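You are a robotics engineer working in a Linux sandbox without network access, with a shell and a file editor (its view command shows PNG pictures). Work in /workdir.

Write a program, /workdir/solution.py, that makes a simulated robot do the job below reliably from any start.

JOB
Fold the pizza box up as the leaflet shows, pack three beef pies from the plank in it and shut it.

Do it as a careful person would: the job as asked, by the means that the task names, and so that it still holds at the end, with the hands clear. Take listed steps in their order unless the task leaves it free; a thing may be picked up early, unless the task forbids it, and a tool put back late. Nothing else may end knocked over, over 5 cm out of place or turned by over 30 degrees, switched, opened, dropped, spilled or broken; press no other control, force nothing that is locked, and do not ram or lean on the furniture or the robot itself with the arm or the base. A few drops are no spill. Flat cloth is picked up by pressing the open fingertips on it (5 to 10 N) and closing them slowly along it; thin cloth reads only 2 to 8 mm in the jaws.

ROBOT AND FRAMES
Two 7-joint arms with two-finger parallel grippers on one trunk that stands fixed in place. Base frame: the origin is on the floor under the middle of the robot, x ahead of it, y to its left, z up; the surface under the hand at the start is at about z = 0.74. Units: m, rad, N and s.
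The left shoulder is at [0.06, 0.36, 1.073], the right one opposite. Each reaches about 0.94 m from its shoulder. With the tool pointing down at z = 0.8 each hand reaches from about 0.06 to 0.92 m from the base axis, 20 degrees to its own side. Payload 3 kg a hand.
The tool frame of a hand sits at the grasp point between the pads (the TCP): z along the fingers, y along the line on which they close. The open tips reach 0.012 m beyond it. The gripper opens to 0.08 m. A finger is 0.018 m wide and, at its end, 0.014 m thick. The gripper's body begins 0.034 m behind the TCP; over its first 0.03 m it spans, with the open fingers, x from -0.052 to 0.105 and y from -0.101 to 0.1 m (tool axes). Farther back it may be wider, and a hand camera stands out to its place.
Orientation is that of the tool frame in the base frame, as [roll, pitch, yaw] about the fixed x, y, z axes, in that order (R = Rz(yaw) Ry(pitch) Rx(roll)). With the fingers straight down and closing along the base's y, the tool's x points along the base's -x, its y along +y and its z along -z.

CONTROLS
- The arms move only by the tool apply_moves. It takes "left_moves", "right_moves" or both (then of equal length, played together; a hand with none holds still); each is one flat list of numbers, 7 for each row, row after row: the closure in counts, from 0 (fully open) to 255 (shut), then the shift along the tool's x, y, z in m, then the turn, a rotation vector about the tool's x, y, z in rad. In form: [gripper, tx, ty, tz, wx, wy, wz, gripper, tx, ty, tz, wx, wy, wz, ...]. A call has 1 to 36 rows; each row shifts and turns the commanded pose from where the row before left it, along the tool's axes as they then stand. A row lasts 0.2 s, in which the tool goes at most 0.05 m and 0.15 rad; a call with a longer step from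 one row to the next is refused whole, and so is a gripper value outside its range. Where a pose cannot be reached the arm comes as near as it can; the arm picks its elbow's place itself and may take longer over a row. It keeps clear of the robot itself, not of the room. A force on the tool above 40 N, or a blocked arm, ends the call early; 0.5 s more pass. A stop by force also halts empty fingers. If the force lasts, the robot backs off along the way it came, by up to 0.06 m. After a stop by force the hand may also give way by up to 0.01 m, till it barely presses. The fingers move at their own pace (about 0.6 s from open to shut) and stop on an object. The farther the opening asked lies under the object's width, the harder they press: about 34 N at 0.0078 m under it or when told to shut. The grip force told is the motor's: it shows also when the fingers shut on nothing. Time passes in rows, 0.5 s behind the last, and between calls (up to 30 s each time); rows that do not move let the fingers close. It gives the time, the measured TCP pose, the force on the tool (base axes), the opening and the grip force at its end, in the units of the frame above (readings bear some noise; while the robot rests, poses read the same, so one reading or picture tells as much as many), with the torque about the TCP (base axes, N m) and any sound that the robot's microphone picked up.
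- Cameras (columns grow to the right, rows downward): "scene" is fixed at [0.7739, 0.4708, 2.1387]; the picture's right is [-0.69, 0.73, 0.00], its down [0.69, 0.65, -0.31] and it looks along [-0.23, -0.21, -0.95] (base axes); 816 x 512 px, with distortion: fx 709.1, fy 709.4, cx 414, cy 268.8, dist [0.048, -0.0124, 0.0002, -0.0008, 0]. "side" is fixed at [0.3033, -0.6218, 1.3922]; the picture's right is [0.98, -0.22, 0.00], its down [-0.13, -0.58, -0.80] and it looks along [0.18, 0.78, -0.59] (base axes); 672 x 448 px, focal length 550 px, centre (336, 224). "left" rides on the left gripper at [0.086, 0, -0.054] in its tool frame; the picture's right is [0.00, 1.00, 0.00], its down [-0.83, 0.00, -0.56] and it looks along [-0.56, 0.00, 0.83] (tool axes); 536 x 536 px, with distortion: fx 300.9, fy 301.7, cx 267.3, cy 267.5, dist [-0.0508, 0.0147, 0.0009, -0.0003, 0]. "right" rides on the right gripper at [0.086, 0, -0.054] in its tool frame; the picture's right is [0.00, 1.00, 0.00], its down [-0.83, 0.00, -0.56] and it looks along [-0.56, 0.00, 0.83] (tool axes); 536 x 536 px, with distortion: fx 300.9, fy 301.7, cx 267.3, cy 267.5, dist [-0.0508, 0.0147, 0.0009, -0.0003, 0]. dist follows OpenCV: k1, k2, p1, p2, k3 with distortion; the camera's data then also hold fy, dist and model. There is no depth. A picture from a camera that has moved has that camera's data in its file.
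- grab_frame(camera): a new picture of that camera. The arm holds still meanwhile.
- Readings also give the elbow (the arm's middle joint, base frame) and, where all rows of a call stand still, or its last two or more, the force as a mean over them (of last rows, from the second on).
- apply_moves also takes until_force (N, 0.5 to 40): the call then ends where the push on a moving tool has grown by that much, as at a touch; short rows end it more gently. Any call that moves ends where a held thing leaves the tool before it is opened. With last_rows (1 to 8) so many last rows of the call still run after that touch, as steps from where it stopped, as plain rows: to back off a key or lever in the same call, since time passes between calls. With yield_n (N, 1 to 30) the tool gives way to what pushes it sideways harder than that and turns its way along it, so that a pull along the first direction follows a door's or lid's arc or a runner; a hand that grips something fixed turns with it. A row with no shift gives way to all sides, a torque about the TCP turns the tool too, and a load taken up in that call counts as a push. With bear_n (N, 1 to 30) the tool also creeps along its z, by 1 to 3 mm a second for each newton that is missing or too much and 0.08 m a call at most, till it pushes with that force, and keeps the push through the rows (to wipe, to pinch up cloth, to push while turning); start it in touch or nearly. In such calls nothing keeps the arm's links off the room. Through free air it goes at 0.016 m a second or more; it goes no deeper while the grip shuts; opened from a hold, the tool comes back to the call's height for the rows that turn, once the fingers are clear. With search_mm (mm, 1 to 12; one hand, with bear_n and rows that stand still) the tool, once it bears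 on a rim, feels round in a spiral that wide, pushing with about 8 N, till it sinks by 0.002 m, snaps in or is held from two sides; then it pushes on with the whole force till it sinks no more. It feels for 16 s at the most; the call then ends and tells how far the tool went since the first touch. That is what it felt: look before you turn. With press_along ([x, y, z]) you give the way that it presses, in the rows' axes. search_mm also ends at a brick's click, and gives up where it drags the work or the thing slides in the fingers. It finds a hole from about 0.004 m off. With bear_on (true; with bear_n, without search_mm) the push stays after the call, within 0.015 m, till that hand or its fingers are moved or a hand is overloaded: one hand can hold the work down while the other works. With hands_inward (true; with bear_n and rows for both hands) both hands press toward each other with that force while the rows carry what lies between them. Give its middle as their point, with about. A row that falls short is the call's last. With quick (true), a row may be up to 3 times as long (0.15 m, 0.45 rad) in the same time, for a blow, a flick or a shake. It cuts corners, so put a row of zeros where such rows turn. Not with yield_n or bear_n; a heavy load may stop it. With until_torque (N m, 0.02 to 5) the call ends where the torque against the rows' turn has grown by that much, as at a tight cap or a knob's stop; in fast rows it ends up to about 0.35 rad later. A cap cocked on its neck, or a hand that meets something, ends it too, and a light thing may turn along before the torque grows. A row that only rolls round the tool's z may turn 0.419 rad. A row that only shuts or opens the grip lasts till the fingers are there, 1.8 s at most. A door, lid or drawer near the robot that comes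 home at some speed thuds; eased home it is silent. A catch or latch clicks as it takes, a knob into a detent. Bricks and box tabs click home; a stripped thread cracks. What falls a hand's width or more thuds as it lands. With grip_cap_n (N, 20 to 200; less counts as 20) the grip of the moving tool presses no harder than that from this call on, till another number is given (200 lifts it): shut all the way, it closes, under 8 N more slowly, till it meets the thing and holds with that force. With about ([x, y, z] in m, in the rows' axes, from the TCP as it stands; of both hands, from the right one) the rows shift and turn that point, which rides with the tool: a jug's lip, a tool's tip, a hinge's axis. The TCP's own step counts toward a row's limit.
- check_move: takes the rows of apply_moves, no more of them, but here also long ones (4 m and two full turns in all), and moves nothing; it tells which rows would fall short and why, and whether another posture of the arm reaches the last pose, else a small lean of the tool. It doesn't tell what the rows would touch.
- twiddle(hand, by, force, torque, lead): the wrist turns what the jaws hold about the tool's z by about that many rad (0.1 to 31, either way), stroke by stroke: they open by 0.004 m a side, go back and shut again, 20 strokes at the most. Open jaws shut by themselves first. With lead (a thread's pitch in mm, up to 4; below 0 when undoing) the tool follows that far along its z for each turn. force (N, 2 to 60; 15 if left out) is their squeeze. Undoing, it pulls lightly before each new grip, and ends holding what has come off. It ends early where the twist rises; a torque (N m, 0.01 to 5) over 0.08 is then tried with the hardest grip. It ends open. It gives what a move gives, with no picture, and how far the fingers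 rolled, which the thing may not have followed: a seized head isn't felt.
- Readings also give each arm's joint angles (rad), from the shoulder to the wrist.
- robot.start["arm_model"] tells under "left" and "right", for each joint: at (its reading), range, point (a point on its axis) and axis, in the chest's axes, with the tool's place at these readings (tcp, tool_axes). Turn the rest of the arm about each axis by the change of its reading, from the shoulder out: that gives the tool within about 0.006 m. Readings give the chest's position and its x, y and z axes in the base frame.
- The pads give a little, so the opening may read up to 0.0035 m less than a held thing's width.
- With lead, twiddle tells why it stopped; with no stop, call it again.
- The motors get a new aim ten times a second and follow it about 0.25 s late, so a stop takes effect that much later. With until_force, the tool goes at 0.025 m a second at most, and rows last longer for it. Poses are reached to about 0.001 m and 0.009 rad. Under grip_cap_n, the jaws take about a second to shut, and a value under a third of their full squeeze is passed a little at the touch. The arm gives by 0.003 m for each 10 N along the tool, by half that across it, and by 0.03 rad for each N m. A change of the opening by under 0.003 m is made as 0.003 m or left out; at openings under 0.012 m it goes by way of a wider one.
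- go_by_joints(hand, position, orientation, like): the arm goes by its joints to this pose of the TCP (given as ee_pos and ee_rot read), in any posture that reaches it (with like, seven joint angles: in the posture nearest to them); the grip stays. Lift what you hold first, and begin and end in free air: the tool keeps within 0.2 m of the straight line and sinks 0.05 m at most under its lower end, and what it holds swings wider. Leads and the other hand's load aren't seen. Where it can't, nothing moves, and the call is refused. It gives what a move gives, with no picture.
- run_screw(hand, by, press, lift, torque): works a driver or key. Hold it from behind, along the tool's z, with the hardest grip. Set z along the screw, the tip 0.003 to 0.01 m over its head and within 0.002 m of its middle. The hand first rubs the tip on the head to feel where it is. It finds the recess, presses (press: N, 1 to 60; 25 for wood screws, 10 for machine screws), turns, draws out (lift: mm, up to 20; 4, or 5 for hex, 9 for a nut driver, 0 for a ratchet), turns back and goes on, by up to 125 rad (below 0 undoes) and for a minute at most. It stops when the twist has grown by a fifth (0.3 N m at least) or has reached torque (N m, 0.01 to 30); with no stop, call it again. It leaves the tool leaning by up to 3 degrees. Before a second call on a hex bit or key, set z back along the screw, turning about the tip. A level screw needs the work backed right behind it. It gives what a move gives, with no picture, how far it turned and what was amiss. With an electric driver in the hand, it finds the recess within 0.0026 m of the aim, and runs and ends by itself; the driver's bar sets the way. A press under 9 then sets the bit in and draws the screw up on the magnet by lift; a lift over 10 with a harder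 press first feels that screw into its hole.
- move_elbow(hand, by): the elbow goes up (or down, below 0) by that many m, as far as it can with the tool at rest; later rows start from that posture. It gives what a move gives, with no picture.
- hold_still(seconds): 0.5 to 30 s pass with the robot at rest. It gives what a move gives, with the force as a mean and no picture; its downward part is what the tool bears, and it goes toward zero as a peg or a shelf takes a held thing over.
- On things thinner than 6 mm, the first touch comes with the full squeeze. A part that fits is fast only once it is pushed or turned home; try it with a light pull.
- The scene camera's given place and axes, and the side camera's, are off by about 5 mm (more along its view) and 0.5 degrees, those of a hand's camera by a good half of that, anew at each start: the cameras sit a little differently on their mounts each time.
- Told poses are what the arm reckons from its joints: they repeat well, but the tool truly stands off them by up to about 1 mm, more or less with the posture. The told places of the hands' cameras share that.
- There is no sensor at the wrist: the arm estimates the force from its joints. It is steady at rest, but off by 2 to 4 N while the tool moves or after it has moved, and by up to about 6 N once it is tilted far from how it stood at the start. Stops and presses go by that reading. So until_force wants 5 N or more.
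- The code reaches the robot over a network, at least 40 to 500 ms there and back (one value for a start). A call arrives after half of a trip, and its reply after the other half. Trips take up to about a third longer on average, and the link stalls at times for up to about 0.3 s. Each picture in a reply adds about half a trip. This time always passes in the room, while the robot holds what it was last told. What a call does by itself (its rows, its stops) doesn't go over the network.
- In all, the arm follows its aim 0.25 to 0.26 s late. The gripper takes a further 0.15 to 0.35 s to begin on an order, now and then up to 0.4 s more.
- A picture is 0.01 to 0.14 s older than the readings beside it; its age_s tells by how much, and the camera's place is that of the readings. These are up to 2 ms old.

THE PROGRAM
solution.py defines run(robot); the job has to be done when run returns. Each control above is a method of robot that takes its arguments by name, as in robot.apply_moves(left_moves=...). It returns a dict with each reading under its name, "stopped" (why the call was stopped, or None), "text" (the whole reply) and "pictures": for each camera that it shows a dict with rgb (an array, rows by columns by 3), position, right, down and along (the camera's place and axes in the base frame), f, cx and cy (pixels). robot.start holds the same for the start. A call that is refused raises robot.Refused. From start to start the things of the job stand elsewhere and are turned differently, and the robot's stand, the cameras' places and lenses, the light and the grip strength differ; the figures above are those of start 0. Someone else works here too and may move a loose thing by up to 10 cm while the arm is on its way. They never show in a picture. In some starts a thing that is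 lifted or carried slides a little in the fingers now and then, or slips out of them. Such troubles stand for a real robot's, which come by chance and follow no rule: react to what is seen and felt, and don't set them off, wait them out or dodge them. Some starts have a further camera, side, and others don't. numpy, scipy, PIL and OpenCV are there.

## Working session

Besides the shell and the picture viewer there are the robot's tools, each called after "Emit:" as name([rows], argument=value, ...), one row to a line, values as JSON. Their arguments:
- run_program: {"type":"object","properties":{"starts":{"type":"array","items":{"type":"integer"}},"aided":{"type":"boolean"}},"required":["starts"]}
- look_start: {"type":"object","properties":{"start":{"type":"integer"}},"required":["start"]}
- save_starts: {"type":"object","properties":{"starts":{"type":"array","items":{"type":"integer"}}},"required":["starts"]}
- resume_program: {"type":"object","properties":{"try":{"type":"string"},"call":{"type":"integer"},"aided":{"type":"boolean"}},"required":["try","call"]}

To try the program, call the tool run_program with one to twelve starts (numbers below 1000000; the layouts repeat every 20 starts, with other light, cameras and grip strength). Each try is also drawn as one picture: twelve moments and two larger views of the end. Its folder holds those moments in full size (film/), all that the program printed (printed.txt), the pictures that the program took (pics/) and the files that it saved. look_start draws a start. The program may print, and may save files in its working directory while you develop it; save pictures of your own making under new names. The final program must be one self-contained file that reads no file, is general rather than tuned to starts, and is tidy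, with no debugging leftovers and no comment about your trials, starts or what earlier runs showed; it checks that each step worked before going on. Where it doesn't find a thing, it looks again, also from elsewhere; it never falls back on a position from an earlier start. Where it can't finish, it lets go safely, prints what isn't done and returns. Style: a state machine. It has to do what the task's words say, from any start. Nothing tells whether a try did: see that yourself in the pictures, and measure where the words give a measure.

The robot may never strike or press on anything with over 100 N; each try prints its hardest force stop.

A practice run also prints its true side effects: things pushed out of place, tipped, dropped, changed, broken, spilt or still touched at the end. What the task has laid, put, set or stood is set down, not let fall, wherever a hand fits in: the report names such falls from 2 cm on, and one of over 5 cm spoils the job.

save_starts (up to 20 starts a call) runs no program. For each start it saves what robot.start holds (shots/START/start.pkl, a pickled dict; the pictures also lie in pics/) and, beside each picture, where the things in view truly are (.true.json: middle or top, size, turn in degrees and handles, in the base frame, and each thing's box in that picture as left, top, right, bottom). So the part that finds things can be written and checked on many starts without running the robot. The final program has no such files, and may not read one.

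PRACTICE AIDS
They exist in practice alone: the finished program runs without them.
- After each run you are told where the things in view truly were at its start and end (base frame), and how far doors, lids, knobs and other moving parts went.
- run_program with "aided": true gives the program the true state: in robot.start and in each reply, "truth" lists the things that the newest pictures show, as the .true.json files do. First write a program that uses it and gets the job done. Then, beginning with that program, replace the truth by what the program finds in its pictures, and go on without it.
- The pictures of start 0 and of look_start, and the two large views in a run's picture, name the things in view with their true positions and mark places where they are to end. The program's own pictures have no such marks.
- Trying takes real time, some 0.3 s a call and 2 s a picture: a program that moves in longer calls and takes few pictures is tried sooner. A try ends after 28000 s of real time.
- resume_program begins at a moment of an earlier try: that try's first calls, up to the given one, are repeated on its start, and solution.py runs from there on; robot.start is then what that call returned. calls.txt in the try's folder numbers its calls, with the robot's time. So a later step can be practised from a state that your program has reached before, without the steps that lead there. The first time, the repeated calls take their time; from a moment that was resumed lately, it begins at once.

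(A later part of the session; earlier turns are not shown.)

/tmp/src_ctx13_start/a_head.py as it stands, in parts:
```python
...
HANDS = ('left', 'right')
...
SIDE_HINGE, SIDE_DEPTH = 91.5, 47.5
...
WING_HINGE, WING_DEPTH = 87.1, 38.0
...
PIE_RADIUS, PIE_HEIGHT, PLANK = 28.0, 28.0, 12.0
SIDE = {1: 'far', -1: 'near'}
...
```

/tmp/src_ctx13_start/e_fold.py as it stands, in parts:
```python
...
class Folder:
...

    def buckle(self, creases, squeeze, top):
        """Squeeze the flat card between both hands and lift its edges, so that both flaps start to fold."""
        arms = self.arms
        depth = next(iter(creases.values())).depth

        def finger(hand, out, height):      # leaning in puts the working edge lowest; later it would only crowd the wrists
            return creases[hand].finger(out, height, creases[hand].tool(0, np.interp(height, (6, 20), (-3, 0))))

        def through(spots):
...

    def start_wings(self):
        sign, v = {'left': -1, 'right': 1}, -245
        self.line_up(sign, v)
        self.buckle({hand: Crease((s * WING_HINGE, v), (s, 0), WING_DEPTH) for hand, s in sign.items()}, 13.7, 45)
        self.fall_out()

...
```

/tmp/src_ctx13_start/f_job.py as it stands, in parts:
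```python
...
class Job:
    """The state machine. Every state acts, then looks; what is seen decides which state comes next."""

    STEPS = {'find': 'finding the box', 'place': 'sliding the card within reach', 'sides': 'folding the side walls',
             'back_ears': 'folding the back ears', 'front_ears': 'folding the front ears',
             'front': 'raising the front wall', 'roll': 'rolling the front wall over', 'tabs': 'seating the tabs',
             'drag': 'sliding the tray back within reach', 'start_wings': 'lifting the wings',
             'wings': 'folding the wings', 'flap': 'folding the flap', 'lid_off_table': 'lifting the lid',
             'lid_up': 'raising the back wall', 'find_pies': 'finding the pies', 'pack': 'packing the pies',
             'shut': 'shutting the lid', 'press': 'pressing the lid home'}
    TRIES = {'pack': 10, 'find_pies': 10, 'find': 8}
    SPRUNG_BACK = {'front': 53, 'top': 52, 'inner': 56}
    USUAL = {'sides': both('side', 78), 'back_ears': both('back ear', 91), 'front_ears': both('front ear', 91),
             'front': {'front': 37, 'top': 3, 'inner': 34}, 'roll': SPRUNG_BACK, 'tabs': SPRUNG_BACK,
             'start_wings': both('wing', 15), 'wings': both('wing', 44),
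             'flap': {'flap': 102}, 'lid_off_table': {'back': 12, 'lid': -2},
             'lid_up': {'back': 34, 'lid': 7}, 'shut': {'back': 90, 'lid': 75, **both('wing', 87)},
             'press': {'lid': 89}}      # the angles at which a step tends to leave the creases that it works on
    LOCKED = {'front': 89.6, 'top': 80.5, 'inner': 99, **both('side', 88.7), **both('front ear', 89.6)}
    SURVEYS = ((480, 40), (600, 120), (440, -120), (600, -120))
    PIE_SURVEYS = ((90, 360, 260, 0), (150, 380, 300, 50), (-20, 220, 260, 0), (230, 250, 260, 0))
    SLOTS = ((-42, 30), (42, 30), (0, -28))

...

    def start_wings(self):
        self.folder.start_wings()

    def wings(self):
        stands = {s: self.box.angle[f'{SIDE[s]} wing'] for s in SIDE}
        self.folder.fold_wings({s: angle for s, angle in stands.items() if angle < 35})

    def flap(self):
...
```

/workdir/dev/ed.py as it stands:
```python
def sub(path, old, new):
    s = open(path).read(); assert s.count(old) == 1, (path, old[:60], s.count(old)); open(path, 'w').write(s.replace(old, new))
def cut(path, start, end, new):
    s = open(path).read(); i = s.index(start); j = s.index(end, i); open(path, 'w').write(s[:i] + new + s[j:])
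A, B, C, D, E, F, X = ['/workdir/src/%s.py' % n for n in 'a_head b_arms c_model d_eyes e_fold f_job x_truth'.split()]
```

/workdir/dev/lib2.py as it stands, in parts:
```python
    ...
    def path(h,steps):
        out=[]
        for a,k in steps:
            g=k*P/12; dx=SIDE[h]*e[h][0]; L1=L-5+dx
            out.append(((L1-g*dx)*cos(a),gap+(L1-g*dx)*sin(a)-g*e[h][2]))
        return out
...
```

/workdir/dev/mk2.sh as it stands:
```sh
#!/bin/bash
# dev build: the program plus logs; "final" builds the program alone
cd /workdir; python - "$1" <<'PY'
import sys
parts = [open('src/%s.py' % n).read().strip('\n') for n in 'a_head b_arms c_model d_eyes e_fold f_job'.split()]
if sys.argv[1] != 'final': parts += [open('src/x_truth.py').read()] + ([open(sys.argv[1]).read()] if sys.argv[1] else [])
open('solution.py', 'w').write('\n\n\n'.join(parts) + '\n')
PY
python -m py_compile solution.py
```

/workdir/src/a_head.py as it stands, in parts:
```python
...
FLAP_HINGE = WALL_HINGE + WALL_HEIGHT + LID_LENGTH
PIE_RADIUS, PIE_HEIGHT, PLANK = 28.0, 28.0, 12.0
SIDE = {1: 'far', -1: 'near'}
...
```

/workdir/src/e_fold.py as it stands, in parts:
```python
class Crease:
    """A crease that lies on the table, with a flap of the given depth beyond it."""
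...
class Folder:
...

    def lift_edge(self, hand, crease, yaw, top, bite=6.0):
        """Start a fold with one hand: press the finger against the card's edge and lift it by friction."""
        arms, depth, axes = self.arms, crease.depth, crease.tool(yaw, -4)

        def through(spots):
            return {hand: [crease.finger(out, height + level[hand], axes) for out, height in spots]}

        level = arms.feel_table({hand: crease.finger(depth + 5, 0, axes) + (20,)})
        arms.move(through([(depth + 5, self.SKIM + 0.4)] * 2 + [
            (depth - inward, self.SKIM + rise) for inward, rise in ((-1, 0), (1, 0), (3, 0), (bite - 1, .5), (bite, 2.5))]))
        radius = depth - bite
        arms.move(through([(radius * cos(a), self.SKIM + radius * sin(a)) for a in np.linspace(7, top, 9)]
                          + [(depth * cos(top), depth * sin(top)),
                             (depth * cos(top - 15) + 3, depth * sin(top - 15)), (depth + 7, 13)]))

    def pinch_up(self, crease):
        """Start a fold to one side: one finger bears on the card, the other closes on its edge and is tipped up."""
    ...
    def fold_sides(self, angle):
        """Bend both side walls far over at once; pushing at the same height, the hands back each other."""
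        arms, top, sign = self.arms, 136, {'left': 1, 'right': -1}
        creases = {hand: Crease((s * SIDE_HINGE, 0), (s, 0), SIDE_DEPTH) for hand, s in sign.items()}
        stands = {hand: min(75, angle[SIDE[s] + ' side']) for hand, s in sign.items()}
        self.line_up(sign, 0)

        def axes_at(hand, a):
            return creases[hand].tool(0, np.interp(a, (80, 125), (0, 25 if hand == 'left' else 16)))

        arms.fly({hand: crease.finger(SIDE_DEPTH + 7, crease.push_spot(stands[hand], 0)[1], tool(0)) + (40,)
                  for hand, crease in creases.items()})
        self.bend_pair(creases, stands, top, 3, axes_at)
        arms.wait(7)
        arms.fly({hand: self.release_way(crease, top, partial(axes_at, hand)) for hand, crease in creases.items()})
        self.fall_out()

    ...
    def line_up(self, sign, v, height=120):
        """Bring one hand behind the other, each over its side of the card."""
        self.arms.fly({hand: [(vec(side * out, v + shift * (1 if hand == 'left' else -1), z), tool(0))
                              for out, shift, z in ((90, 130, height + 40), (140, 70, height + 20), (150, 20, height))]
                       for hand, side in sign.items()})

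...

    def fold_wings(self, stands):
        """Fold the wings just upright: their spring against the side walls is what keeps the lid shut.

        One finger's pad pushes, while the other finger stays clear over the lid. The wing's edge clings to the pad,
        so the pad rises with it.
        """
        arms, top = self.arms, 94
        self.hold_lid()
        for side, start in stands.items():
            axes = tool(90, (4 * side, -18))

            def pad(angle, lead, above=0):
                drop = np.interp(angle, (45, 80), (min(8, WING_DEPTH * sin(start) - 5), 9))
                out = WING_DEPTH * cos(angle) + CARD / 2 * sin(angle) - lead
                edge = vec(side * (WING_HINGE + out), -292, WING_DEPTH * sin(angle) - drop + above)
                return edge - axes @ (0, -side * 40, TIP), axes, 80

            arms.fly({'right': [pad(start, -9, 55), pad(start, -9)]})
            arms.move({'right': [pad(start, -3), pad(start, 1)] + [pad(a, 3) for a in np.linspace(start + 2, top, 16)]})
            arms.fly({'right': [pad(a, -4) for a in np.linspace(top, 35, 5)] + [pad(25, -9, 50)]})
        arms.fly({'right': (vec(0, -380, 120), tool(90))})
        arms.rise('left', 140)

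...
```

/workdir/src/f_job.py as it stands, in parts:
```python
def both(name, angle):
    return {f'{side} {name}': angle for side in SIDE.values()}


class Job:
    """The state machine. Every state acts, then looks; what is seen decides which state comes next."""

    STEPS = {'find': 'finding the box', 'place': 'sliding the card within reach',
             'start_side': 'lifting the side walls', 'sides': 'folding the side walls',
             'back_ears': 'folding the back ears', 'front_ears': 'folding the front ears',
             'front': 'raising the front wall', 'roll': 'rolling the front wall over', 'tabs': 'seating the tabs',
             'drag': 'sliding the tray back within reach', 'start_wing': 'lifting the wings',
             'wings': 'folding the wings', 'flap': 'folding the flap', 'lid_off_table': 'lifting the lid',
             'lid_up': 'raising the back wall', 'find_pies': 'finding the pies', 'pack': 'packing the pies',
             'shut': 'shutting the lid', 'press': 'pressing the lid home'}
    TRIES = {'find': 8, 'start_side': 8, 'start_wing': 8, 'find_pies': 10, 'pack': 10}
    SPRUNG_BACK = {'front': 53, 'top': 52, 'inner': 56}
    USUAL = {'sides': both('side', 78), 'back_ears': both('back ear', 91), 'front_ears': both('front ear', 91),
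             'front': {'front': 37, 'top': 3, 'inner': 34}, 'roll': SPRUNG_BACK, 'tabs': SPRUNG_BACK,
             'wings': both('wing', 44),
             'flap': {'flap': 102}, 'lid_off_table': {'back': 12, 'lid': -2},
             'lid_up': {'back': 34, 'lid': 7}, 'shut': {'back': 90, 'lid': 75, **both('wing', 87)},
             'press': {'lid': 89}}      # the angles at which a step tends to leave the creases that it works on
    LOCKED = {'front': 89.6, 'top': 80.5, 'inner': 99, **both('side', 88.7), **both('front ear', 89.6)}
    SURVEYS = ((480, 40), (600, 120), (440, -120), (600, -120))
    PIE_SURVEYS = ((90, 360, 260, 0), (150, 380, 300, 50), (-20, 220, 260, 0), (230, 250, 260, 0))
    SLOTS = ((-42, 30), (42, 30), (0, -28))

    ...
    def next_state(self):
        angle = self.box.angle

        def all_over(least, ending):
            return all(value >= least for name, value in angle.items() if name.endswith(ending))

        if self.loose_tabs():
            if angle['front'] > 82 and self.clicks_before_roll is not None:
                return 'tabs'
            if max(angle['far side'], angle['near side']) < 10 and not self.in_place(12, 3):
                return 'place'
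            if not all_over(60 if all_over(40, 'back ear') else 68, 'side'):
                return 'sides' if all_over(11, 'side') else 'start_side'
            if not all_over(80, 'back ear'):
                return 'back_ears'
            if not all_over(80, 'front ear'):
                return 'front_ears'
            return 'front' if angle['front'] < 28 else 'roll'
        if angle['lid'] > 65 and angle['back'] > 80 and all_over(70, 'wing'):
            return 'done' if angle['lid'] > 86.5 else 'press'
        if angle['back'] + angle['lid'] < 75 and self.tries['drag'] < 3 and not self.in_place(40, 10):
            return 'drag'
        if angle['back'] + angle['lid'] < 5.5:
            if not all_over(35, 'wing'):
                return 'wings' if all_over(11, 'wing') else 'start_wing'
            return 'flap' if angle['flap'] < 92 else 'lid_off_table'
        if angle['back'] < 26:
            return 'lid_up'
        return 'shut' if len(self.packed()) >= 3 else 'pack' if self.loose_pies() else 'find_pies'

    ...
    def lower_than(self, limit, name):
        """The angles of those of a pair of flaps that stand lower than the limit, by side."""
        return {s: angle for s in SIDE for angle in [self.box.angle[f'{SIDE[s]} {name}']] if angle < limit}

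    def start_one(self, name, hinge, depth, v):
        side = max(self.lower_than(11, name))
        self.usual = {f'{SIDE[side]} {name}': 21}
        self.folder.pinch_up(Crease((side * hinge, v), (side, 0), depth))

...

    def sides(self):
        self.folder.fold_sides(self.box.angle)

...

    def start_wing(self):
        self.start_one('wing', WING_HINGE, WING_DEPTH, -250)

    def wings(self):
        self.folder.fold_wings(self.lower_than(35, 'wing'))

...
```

Emit:
resume_program(try="115_start20", call=39, aided=true)

```text
start 20: the program ran to its end; ended at 171 s after 64 calls; force stops 2, the hardest at 40 N; side effects: pz box is still touched; picture: runs/116_start20/film.png
truly, at the start (base frame, m): pizza box middle [0.433, 0.145, 0.741], turned -157.0 degrees; beef pie middle [0.491, 0.568, 0.766], turned 44.0 degrees; pizza box inside top [0.434, 0.143, 0.743], turned -157.0 degrees; beef pie middle [0.628, 0.427, 0.766], turned 124.0 degrees; beef pie middle [0.568, 0.506, 0.766], turned 84.0 degrees; pizza box back wall middle [0.48, 0.034, 0.741], turned to -0.0 degrees (shut 90.0, open 0.0); pizza box inner wall middle [0.365, 0.306, 0.741], turned to 0.0 degrees (shut 90.0, open 0.0); pizza box left back ear middle [0.586, 0.079, 0.741], turned to 0.0 degrees (shut 90.0, open 0.0); pizza box lid middle [0.525, -0.073, 0.741], turned to 0.0 degrees (shut 90.0, open 0.0); pizza box right back ear middle [0.374, -0.011, 0.741], turned to 0.0 degrees (shut 90.0, open 0.0); pizza box wall top middle [0.376, 0.281, 0.741], turned to -0.0 degrees (shut 90.0, open 0.0); pizza box left lid wing middle [0.624, -0.035, 0.741], turned to 0.0 degrees (shut 90.0, open 0.0); pizza box left side middle [0.54, 0.19, 0.741], turned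 to 0.0 degrees (shut 90.0, open 0.0); pizza box front wall middle [0.386, 0.256, 0.741], turned to -0.0 degrees (shut 90.0, open 0.0); pizza box right lid wing middle [0.429, -0.117, 0.741], turned to 0.0 degrees (shut 90.0, open 0.0); pizza box right side middle [0.327, 0.1, 0.741], turned to 0.0 degrees (shut 90.0, open 0.0)
truly, at the end (base frame, m): pizza box middle [0.44, -0.018, 0.741], turned -180.0 degrees; beef pie middle [0.491, 0.568, 0.766], turned 44.0 degrees; pizza box inside top [0.44, -0.02, 0.743], turned -180.0 degrees; beef pie middle [0.628, 0.427, 0.766], turned 124.0 degrees; beef pie middle [0.568, 0.506, 0.766], turned 84.0 degrees; pizza box left side middle [0.556, -0.018, 0.742], turned to 0.7 degrees (shut 90.0, open 0.0); pizza box left back ear middle [0.556, -0.138, 0.742], turned to 0.4 degrees (shut 90.0, open 0.0); pizza box left front ear middle [0.555, 0.105, 0.742], turned to 0.8 degrees (shut 90.0, open 0.0); pizza box front wall middle [0.44, 0.103, 0.742], turned to 0.1 degrees (shut 90.0, open 0.0); pizza box back wall middle [0.44, -0.139, 0.741], turned to 0.1 degrees (shut 90.0, open 0.0); pizza box wall top middle [0.44, 0.13, 0.742], turned to -0.0 degrees (shut 90.0, open 0.0); pizza box inner wall middle [0.44, 0.157, 0.742], turned to 0.0 degrees (shut 90.0, open 0.0); pizza box right side middle [0.324, -0.018, 0.742], turned to 0.2 degrees (shut 90.0, open 0.0); pizza box right back ear middle [0.325, -0.138, 0.742], turned to 0.1 degrees (shut 90.0, open 0.0); pizza box right front ear middle [0.324, 0.104, 0.742], turned to 0.1 degrees (shut 90.0, open 0.0); pizza box left lid wing middle [0.546, -0.257, 0.742], turned to 0.1 degrees (shut 90.0, open 0.0)
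truly, parts that move: pizza box back wall turns from 90 (shut) to 0 (open) degrees: -0 at the start, -0 to 0.2 on the way, 0.1 at the end; pizza box inner wall turns from 90 (shut) to 0 (open) degrees: 0 at the start, 0 to 0 on the way, 0 at the end; pizza box left back ear turns from 90 (shut) to 0 (open) degrees: 0 at the start, 0 to 0.4 on the way, 0.4 at the end; pizza box lid turns from 90 (shut) to 0 (open) degrees: 0 at the start, 0 to 0.3 on the way, -0 at the end; pizza box right back ear turns from 90 (shut) to 0 (open) degrees: 0 at the start, 0 to 0.1 on the way, 0.1 at the end; pizza box wall top turns from 90 (shut) to 0 (open) degrees: -0 at the start, -0 to -0 on the way, -0 at the end; pizza box left lid wing turns from 90 (shut) to 0 (open) degrees: 0 at the start, 0 to 0.1 on the way, 0.1 at the end; pizza box left side turns from 90 (shut) to 0 (open) degrees: 0 at the start, 0 to 5.1 on the way, 0.7 at the end
While lifting the side walls: stopped in row 1 (right hand): the force on the tool passed its limit at 40 N (the readings are from after the stop); the commanded pose is now the measured one
While lifting the side walls: stopped in row 1 (right hand): the force on the tool passed its limit at 40 N (the readings are from after the stop); the commanded pose is now the measured one
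```

```bash
cd /workdir; cat runs/116_start20/log.txt | cut -c1-260
```

```text
find          t=82 box 437 -18 -0.5 flap=2 fW=2 fBe=-2
0 tips [65.6  2.9] [142.2   1.9] give [ 1.8  0.8 10.6] F [-4. -3. 22.] w 76.6/76 g2 fS 0.2 hinge [91.5  1. ] q [0.6, 0.67, 0.02, 2.02, 0.0, 0.47, -0.95]
STOP 94 _slow/pinch_up r[105 2 16] e[0 0 0] F[2 1 1] w72.4 g0 elb 3 -5 y352 q3 -0.1 0.0 
    stopped in row 1 (right hand): the force on the tool passed its limit at 40 N (the readings are from after the
  TROUBLE stopped in row 1 (right hand): the force on the tool passed its limit at 40 N (t
start_side    t=109 box 432 -19 -0.1 
0 tips [65.6  2.6] [141.9   1.2] give [ 1.7  1.2 10.1] F [-1. -3. 24.] w 76.3/76 g1 fS 0.2 hinge [91.8  1. ] q [0.52, 0.66, 0.09, 2.03, -0.09, 0.47, -0.9]
STOP 123 _slow/pinch_up r[103 2 14] e[0 0 0] F[-0 1 1] w70.3 g0 elb 4 -21 y355 q3 -0.1 0.1 
    stopped in row 1 (right hand): the force on the tool passed its limit at 40 N (the readings are from after the
  TROUBLE stopped in row 1 (right hand): the force on the tool passed its limit at 40 N (t
start_side    t=138 box 430 -20 0.3 
0 tips [66.1  2.8] [142.4   1.4] give [ 2.2  0.5 10.3] F [-3. -5. 24.] w 76.3/76 g2 fS 0.4 hinge [92.2  1. ] q [0.57, 0.66, 0.04, 2.03, -0.04, 0.46, -0.94]
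2 tips [67.9  2.7] [140.6   1.5] give [ 1.7  1.4 10.3] F [-2. -3. 22.] w 72.8/70 g8 fS 0.6 hinge [93.2  1. ] q [0.57, 0.66, 0.05, 2.03, -0.03, 0.46, -0.94]
6 tips [68.5  3. ] [140.9   5.5] give [1.9 1.4 9.5] F [-4. -3. 21.] w 72.4/70 g7 fS 5.1 hinge [93.2  1. ] q [0.61, 0.65, 0.01, 2.07, -0.06, 0.4, -0.9]
9 tips [70.3  3.3] [137.9   9.8] give [-0.1  2.1  9. ] F [-4. -2. 19.] w 67.9/67 g1 fS 0.7 hinge [95.2  1. ] q [0.67, 0.64, -0.04, 2.1, -0.1, 0.33, -0.85]
12 tips [70.9  3.7] [137.6  13.8] give [0.7 1.9 8.4] F [-3. -4. 18.] w 67.5/67 g0 fS 0.7 hinge [95.2  1. ] q [0.72, 0.63, -0.09, 2.13, -0.13, 0.26, -0.8]
15 tips [74.3  4.3] [136.1  18. ] give [0.9 2.4 8. ] F [-3. -0. 18.] w 63.3/64 g0 fS 0.7 hinge [98.2  1. ] q [0.8, 0.63, -0.17, 2.17, -0.17, 0.18, -0.74]
18 tips [75.   5.1] [133.1  22. ] give [-0.5  2.3  7.8] F [-5. -2. 15.] w 60.5/61 g0 fS 0.7 hinge [99.2  1. ] q [0.91, 0.63, -0.27, 2.2, -0.2, 0.11, -0.67]
21 tips [75.   6.1] [131.3  26.3] give [0.2 2.4 7.9] F [-0. -2. 17.] w 59.8/61 g0 fS 0.7 hinge [99.2  1. ] q [1.01, 0.65, -0.36, 2.23, -0.22, 0.04, -0.61]
24 tips [76.2  6.9] [127.9  29.3] give [-0.3  2.4  7.4] F [-2. -3. 16.] w 56.3/58 g0 fS 0.7 hinge [101.2   1. ] q [1.14, 0.68, -0.48, 2.25, -0.22, -0.03, -0.56]
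27 tips [75.8  7.7] [127.4  33.5] give [1.6 2.2 7.8] F [ 2. -0. 16.] w 57.7/58 g0 fS 0.7 hinge [101.2   1. ] q [1.23, 0.71, -0.56, 2.27, -0.21, -0.09, -0.52]
30 tips [76.2  8.3] [122.8  35.5] give [0.6 1.8 7.2] F [-0. -2. 17.] w 53.9/55 g0 fS 0.7 hinge [101.2   1. ] q [1.35, 0.76, -0.65, 2.3, -0.17, -0.15, -0.48]
33 tips [76.1  8.8] [121.4  37.5] give [1.7 1.6 7.3] F [ 3. -1. 17.] w 53.6/55 g0 fS 0.7 hinge [101.2   1. ] q [1.4, 0.79, -0.7, 2.31, -0.14, -0.19, -0.47]
```

```bash
cd /workdir; python - <<'EOF'
import sys; sys.path.insert(0,'dev')
from ed import *
old = open('/tmp/src_ctx13_start/e_fold.py').read()
buckle = old[old.index('    def buckle('):old.index('    def lift_edge(')]
wings = old[old.index('    def start_wings('):old.index('    def fold_wings(')]
sub(E, '    def lift_edge(', buckle + '    def lift_edge(')
sub(E, '    def fold_wings(', wings + '    def fold_wings(')
i = old.index('        self.line_up(sign, 0)'); print(old[i-500:i+700])
EOF
```

```text
h_spot(a, -3), axes_at(a)) for a in angles]
        return way + [(way[-1][0] + 6 * crease.outward,)]

    def fold_sides(self, angle):
        """Bend both side walls far over at once; pushing at the same height, the hands back each other."""
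        arms, top, sign = self.arms, 136, {'left': 1, 'right': -1}
        creases = {hand: Crease((s * SIDE_HINGE, 0), (s, 0), SIDE_DEPTH) for hand, s in sign.items()}
        stands = {hand: min(75, angle[SIDE[s] + ' side']) for hand, s in sign.items()}
        self.line_up(sign, 0)
        if min(stands.values()) < 10:
            self.buckle(creases, 11.7, 40)
            stands = {hand: max(a, 14) for hand, a in stands.items()}

        def axes_at(hand, a):
            return creases[hand].tool(0, np.interp(a, (80, 125), (0, 25 if hand == 'left' else 16)))

        arms.fly({hand: crease.finger(SIDE_DEPTH + 7, crease.push_spot(stands[hand], 0)[1], tool(0)) + (40,)
                  for hand, crease in creases.items()})
        self.bend_pair(creases, stands, top, 3, axes_at)
        arms.wait(7)
        arms.fly({hand: self.release_way(crease, top, partial(axes_at, hand)) for hand, crease in creases.items()})
        self.fall_out()

  
```

```bash
cd /workdir; python - <<'EOF'
import sys; sys.path.insert(0,'dev')
from ed import *
sub(E, "        self.line_up(sign, 0)\n\n        def axes_at", "        self.line_up(sign, 0)\n        if min(stands.values()) < FLAT:\n            self.buckle(creases, 11.7, 40)\n            stands = dict.fromkeys(HANDS, 14)\n\n        def axes_at")
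sub(A, "PIE_RADIUS, PIE_HEIGHT", "FLAT = 10.0             # a flap that stands lower gives a finger nothing to get under\nPIE_RADIUS, PIE_HEIGHT")
sub(F, "return 'sides' if all_over(11, 'side') else 'start_side'", "return 'lift_side' if len(self.lower_than(FLAT, 'side')) == 1 else 'sides'")
sub(F, "return 'wings' if all_over(11, 'wing') else 'start_wing'", "return ('wings', 'lift_wing', 'start_wings')[len(self.lower_than(FLAT, 'wing'))]")
sub(F, "'start_side': 'lifting the side walls',", "'lift_side': 'lifting a side wall',")
sub(F, "'start_wing': 'lifting the wings',\n             'wings': 'folding the wings', 'flap': 'folding the flap', 'lid_off_table': 'lifting the lid',\n", "'start_wings': 'lifting the wings',\n             'lift_wing': 'lifting a wing', 'wings': 'folding the wings', 'flap': 'folding the flap',\n             'lid_off_table': 'lifting the lid',\n")
sub(F, "'start_side': 8, 'start_wing': 8, ", "")
sub(F, "             'wings': both('wing', 44),", "             'start_wings': both('wing', 15), 'wings': both('wing', 44),")
cut(F, "    def start_one(", "    def sides(", '''    def lift_one(self, name, hinge, depth, v):
        side, = self.lower_than(FLAT, name)
        self.usual = {f'{SIDE[side]} {name}': 21}
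        self.folder.pinch_up(Crease((side * hinge, v), (side, 0), depth))

    def lift_side(self):
        self.lift_one('side', SIDE_HINGE, SIDE_DEPTH, 0)

''')
cut(F, "    def start_wing(", "    def wings(", '''    def start_wings(self):
        self.folder.start_wings()

    def lift_wing(self):
        self.lift_one('wing', WING_HINGE, WING_DEPTH, -250)

''')
EOF
cat dev/ed.py; dev/mk2.sh; sed -n 1,30p src/f_job.py; grep -n "def lift_one" -A32 src/f_job.py
```

```text
def sub(path, old, new):
    s = open(path).read(); assert s.count(old) == 1, (path, old[:60], s.count(old)); open(path, 'w').write(s.replace(old, new))
def cut(path, start, end, new):
    s = open(path).read(); i = s.index(start); j = s.index(end, i); open(path, 'w').write(s[:i] + new + s[j:])
A, B, C, D, E, F, X = ['/workdir/src/%s.py' % n for n in 'a_head b_arms c_model d_eyes e_fold f_job x_truth'.split()]
def both(name, angle):
    return {f'{side} {name}': angle for side in SIDE.values()}


class Job:
    """The state machine. Every state acts, then looks; what is seen decides which state comes next."""

    STEPS = {'find': 'finding the box', 'place': 'sliding the card within reach',
             'lift_side': 'lifting a side wall', 'sides': 'folding the side walls',
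             'back_ears': 'folding the back ears', 'front_ears': 'folding the front ears',
             'front': 'raising the front wall', 'roll': 'rolling the front wall over', 'tabs': 'seating the tabs',
             'drag': 'sliding the tray back within reach', 'start_wings': 'lifting the wings',
             'lift_wing': 'lifting a wing', 'wings': 'folding the wings', 'flap': 'folding the flap',
             'lid_off_table': 'lifting the lid',
             'lid_up': 'raising the back wall', 'find_pies': 'finding the pies', 'pack': 'packing the pies',
             'shut': 'shutting the lid', 'press': 'pressing the lid home'}
    TRIES = {'find': 8, 'find_pies': 10, 'pack': 10}
    SPRUNG_BACK = {'front': 53, 'top': 52, 'inner': 56}
    USUAL = {'sides': both('side', 78), 'back_ears': both('back ear', 91), 'front_ears': both('front ear', 91),
             'front': {'front': 37, 'top': 3, 'inner': 34}, 'roll': SPRUNG_BACK, 'tabs': SPRUNG_BACK,
             'start_wings': both('wing', 15), 'wings': both('wing', 44),
             'flap': {'flap': 102}, 'lid_off_table': {'back': 12, 'lid': -2},
             'lid_up': {'back': 34, 'lid': 7}, 'shut': {'back': 90, 'lid': 75, **both('wing', 87)},
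             'press': {'lid': 89}}      # the angles at which a step tends to leave the creases that it works on
    LOCKED = {'front': 89.6, 'top': 80.5, 'inner': 99, **both('side', 88.7), **both('front ear', 89.6)}
    SURVEYS = ((480, 40), (600, 120), (440, -120), (600, -120))
    PIE_SURVEYS = ((90, 360, 260, 0), (150, 380, 300, 50), (-20, 220, 260, 0), (230, 250, 260, 0))
    SLOTS = ((-42, 30), (42, 30), (0, -28))

    def __init__(self, robot):
205:    def lift_one(self, name, hinge, depth, v):
206-        side, = self.lower_than(FLAT, name)
207-        self.usual = {f'{SIDE[side]} {name}': 21}
208-        self.folder.pinch_up(Crease((side * hinge, v), (side, 0), depth))
209-
210-    def lift_side(self):
211-        self.lift_one('side', SIDE_HINGE, SIDE_DEPTH, 0)
212-
213-    def sides(self):
214-        self.folder.fold_sides(self.box.angle)
215-
216-    def ears(self, end):
217-        self.folder.fold_ears(end, self.lower_than(80, f'{END[end]} ear'))
218-
219-    def back_ears(self):
220-        self.ears(-1)
221-
222-    def front_ears(self):
223-        self.ears(1)
224-
225-    def front(self):
226-        self.folder.raise_front(self.box.angle)
227-
228-    def roll(self):
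229-        self.clicks_before_roll = self.arms.clicks
230-        self.lock_front(partial(self.folder.roll_front, self.box.angle))
231-
232-    def tabs(self):
233-        self.lock_front(self.folder.straddle_front)
234-
235-    def lock_front(self, get_astride):
236-        try:
237-            get_astride()
```

Emit:
run_program(starts=[40,43,44,46,49,32,37,38,39,41,48,55], aided=true)

```text
start 40: the program ran to its end; ended at 847 s after 352 calls; force stops 0; side effects: none; picture: runs/117_start40/film.png
truly, at the start (base frame, m): pizza box middle [0.433, 0.145, 0.741], turned -157.0 degrees; beef pie middle [0.491, 0.568, 0.766], turned 44.0 degrees; pizza box inside top [0.434, 0.143, 0.743], turned -157.0 degrees; beef pie middle [0.628, 0.427, 0.766], turned 124.0 degrees; beef pie middle [0.568, 0.506, 0.766], turned 84.0 degrees; pizza box back wall middle [0.48, 0.034, 0.741], turned to -0.0 degrees (shut 90.0, open 0.0); pizza box left back ear middle [0.586, 0.079, 0.741], turned to 0.0 degrees (shut 90.0, open 0.0); plank middle [0.564, 0.502, 0.746], turned -136.0 degrees; pizza box left side middle [0.54, 0.19, 0.741], turned to 0.0 degrees (shut 90.0, open 0.0); pizza box right back ear middle [0.374, -0.011, 0.741], turned to 0.0 degrees (shut 90.0, open 0.0); pizza box right side middle [0.327, 0.1, 0.741], turned to 0.0 degrees (shut 90.0, open 0.0); pizza box lid middle [0.525, -0.073, 0.741], turned to 0.0 degrees (shut 90.0, open 0.0); pizza box left lid wing middle [0.624, -0.035, 0.741], turned to 0.0 degrees (shut 90.0, open 0.0); pizza box front wall middle [0.386, 0.256, 0.741], turned to -0.0 degrees (shut 90.0, open 0.0); pizza box right lid wing middle [0.429, -0.117, 0.741], turned to 0.0 degrees (shut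 90.0, open 0.0); pizza box inner wall middle [0.365, 0.306, 0.741], turned to 0.0 degrees (shut 90.0, open 0.0)
truly, at the end (base frame, m): pizza box middle [0.441, 0.046, 0.741], turned -176.0 degrees; beef pie middle [0.397, 0.075, 0.757], turned 40.0 degrees; pizza box inside top [0.442, 0.045, 0.743], turned -176.0 degrees; beef pie middle [0.482, 0.081, 0.757], turned -3.0 degrees; beef pie middle [0.443, 0.019, 0.757], turned -41.0 degrees; pizza box lid flap middle [0.438, 0.09, 0.843], turned to 99.6 degrees (shut 90.0, open 0.0); pizza box left lid wing middle [0.528, 0.02, 0.806], turned to 97.2 degrees (shut 90.0, open 0.0); pizza box lid middle [0.445, 0.003, 0.821], turned to 100.5 degrees (shut 90.0, open 0.0); pizza box left side middle [0.533, 0.053, 0.766], turned to 88.6 degrees (shut 90.0, open 0.0); pizza box left back ear middle [0.535, -0.013, 0.766], turned to 172.0 degrees (shut 90.0, open 0.0); pizza box wall top middle [0.434, 0.14, 0.79], turned to 80.0 degrees (shut 90.0, open 0.0); pizza box left front ear middle [0.497, 0.144, 0.766], turned to 89.9 degrees (shut 90.0, open 0.0); pizza box inner wall middle [0.435, 0.136, 0.767], turned to 99.0 degrees (shut 90.0, open 0.0); pizza box front wall middle [0.434, 0.143, 0.766], turned to 89.5 degrees (shut 90.0, open 0.0); box leaflet middle [0.774, 0.016, 0.873], turned -90.0 degrees; pizza box back wall middle [0.45, -0.065, 0.761], turned to 52.7 degrees (shut 90.0, open 0.0)
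truly, parts that move: pizza box back wall turns from 90 (shut) to 0 (open) degrees: -0 at the start, -2.6 to 52.7 on the way, 52.7 at the end; pizza box left back ear turns from 90 (shut) to 0 (open) degrees: 0 at the start, -3.9 to 172 on the way, 172 at the end; pizza box left side turns from 90 (shut) to 0 (open) degrees: 0 at the start, 0 to 137.2 on the way, 88.6 at the end; pizza box right back ear turns from 90 (shut) to 0 (open) degrees: 0 at the start, -2.3 to 172 on the way, 172 at the end; pizza box right side turns from 90 (shut) to 0 (open) degrees: 0 at the start, 0 to 136 on the way, 88.7 at the end; pizza box lid turns from 90 (shut) to 0 (open) degrees: 0 at the start, -2 to 100.5 on the way, 100.5 at the end; pizza box left lid wing turns from 90 (shut) to 0 (open) degrees: 0 at the start, 0 to 97.2 on the way, 97.2 at the end; pizza box front wall turns from 90 (shut) to 0 (open) degrees: -0 at the start, -0.6 to 90.6 on the way, 89.5 at the end
While shutting the lid: the box is not to be seen
While finding the box: the box is not in view
While finding the box: the box is not to be seen
While finding the box: stopped in row 13 (left hand): the arm was blocked (arm near the other arm); the commanded pose is now the measured one
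While finding the box: stopped in row 2 (left hand): the arm was blocked (arm near the other arm); the commanded pose is now the measured one
While letting go: stopped in row 2 (left hand): the arm was blocked (arm near the other arm); the commanded pose is now the measured one

start 43: the program ran to its end; ended at 618 s after 320 calls; force stops 0; side effects: none; picture: runs/117_start43/film.png
truly, at the start (base frame, m): pizza box middle [0.437, 0.067, 0.741], turned -173.0 degrees; beef pie middle [0.401, 0.397, 0.766], turned -26.0 degrees; pizza box inside top [0.437, 0.066, 0.743], turned -173.0 degrees; beef pie middle [0.492, 0.359, 0.766], turned -66.0 degrees; beef pie middle [0.59, 0.344, 0.766], turned -106.0 degrees; pizza box left side middle [0.552, 0.082, 0.741], turned to 0.0 degrees (shut 90.0, open 0.0); pizza box back wall middle [0.453, -0.052, 0.741], turned to -0.0 degrees (shut 90.0, open 0.0); pizza box left back ear middle [0.567, -0.037, 0.741], turned to 0.0 degrees (shut 90.0, open 0.0); pizza box front wall middle [0.421, 0.187, 0.741], turned to -0.0 degrees (shut 90.0, open 0.0); pizza box left front ear middle [0.536, 0.204, 0.741], turned to -0.0 degrees (shut 90.0, open 0.0); pizza box right side middle [0.322, 0.052, 0.741], turned to 0.0 degrees (shut 90.0, open 0.0); pizza box wall top middle [0.418, 0.214, 0.741], turned to -0.0 degrees (shut 90.0, open 0.0); pizza box right back ear middle [0.338, -0.067, 0.741], turned to 0.0 degrees (shut 90.0, open 0.0); pizza box inner wall middle [0.414, 0.241, 0.741], turned to 0.0 degrees (shut 90.0, open 0.0); plank middle [0.493, 0.365, 0.746], turned 74.0 degrees; pizza box right front ear middle [0.306, 0.174, 0.741], turned to -0.0 degrees (shut 90.0, open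 0.0)
truly, at the end (base frame, m): pizza box middle [0.439, 0.019, 0.741], turned -177.0 degrees; beef pie middle [0.396, 0.05, 0.757], turned -104.0 degrees; pizza box inside top [0.439, 0.018, 0.743], turned -177.0 degrees; beef pie middle [0.481, 0.054, 0.757], turned -89.0 degrees; beef pie middle [0.441, -0.008, 0.757], turned -82.0 degrees; pizza box wall top middle [0.434, 0.113, 0.79], turned to 79.3 degrees (shut 90.0, open 0.0); pizza box lid middle [0.44, 0.015, 0.789], turned to 89.9 degrees (shut 90.0, open 0.0); pizza box lid flap middle [0.435, 0.102, 0.77], turned to 99.8 degrees (shut 90.0, open 0.0); pizza box inner wall middle [0.434, 0.109, 0.767], turned to 99.7 degrees (shut 90.0, open 0.0); pizza box front wall middle [0.434, 0.116, 0.766], turned to 89.5 degrees (shut 90.0, open 0.0); pizza box left front ear middle [0.497, 0.116, 0.766], turned to 89.6 degrees (shut 90.0, open 0.0); pizza box right front ear middle [0.372, 0.109, 0.766], turned to 89.6 degrees (shut 90.0, open 0.0); pizza box left lid wing middle [0.527, 0.023, 0.77], turned to 87.6 degrees (shut 90.0, open 0.0); pizza box right lid wing middle [0.352, 0.013, 0.77], turned to 87.6 degrees (shut 90.0, open 0.0); pizza box back wall middle [0.445, -0.077, 0.766], turned to 90.3 degrees (shut 90.0, open 0.0); pizza box left side middle [0.531, 0.024, 0.766], turned to 89.1 degrees (shut 90.0, open 0.0)
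truly, parts that move: pizza box left side turns from 90 (shut) to 0 (open) degrees: 0 at the start, 0 to 137.7 on the way, 89.1 at the end; pizza box back wall turns from 90 (shut) to 0 (open) degrees: -0 at the start, -0.7 to 90.5 on the way, 90.3 at the end; pizza box left back ear turns from 90 (shut) to 0 (open) degrees: 0 at the start, -4.7 to 156.2 on the way, 89.8 at the end; pizza box front wall turns from 90 (shut) to 0 (open) degrees: -0 at the start, -0.9 to 90.6 on the way, 89.5 at the end; pizza box left front ear turns from 90 (shut) to 0 (open) degrees: -0 at the start, -4.6 to 157.7 on the way, 89.6 at the end; pizza box right side turns from 90 (shut) to 0 (open) degrees: 0 at the start, 0 to 135.9 on the way, 89.1 at the end; pizza box wall top turns from 90 (shut) to 0 (open) degrees: -0 at the start, -0.1 to 86.6 on the way, 79.3 at the end; pizza box right back ear turns from 90 (shut) to 0 (open) degrees: 0 at the start, -2.2 to 157 on the way, 90.4 at the end
The box is folded, packed and shut.

start 44: the program ran to its end; ended at 770 s after 333 calls; force stops 0; side effects: none; picture: runs/117_start44/film.png
truly, at the start (base frame, m): pizza box middle [0.448, 0.072, 0.741], turned 180.0 degrees; beef pie middle [0.466, 0.364, 0.766], turned -23.0 degrees; pizza box inside top [0.448, 0.07, 0.743], turned 180.0 degrees; beef pie middle [0.656, 0.318, 0.766], turned -103.0 degrees; beef pie middle [0.558, 0.329, 0.766], turned -63.0 degrees; pizza box back wall middle [0.447, -0.049, 0.741], turned to -0.0 degrees (shut 90.0, open 0.0); pizza box left back ear middle [0.562, -0.049, 0.741], turned to 0.0 degrees (shut 90.0, open 0.0); pizza box left side middle [0.563, 0.071, 0.741], turned to 0.0 degrees (shut 90.0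, open 0.0); pizza box lid middle [0.446, -0.164, 0.741], turned to 0.0 degrees (shut 90.0, open 0.0); box leaflet middle [0.73, -0.061, 0.873], turned -86.0 degrees; pizza box left lid wing middle [0.552, -0.168, 0.741], turned to 0.0 degrees (shut 90.0, open 0.0); pizza box right back ear middle [0.331, -0.047, 0.741], turned to 0.0 degrees (shut 90.0, open 0.0); pizza box right side middle [0.332, 0.073, 0.741], turned to 0.0 degrees (shut 90.0, open 0.0); pizza box right lid wing middle [0.34, -0.167, 0.741], turned to 0.0 degrees (shut 90.0, open 0.0); pizza box front wall middle [0.449, 0.193, 0.741], turned to -0.0 degrees (shut 90.0, open 0.0); pizza box left front ear middle [0.564, 0.194, 0.741], turned to -0.0 degrees (shut 90.0, open 0.0)
truly, at the end (base frame, m): pizza box middle [0.438, 0.019, 0.741], turned 180.0 degrees; beef pie middle [0.396, 0.051, 0.757], turned -104.0 degrees; pizza box inside top [0.438, 0.017, 0.743], turned 180.0 degrees; beef pie middle [0.48, 0.05, 0.757], turned -64.0 degrees; beef pie middle [0.437, -0.009, 0.757], turned -53.0 degrees; pizza box wall top middle [0.438, 0.112, 0.79], turned to 81.0 degrees (shut 90.0, open 0.0); pizza box lid middle [0.438, 0.014, 0.789], turned to 89.8 degrees (shut 90.0, open 0.0); pizza box lid flap middle [0.438, 0.102, 0.77], turned to 99.4 degrees (shut 90.0, open 0.0); pizza box inner wall middle [0.438, 0.109, 0.767], turned to 98.0 degrees (shut 90.0, open 0.0); pizza box front wall middle [0.438, 0.116, 0.766], turned to 89.5 degrees (shut 90.0, open 0.0); pizza box left front ear middle [0.501, 0.112, 0.766], turned to 89.6 degrees (shut 90.0, open 0.0); pizza box right front ear middle [0.376, 0.113, 0.766], turned to 89.6 degrees (shut 90.0, open 0.0); pizza box left lid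 wing middle [0.526, 0.017, 0.77], turned to 87.6 degrees (shut 90.0, open 0.0); pizza box right lid wing middle [0.35, 0.018, 0.77], turned to 87.6 degrees (shut 90.0, open 0.0); pizza box back wall middle [0.437, -0.078, 0.766], turned to 90.3 degrees (shut 90.0, open 0.0); pizza box left side middle [0.53, 0.018, 0.766], turned to 89.1 degrees (shut 90.0, open 0.0)
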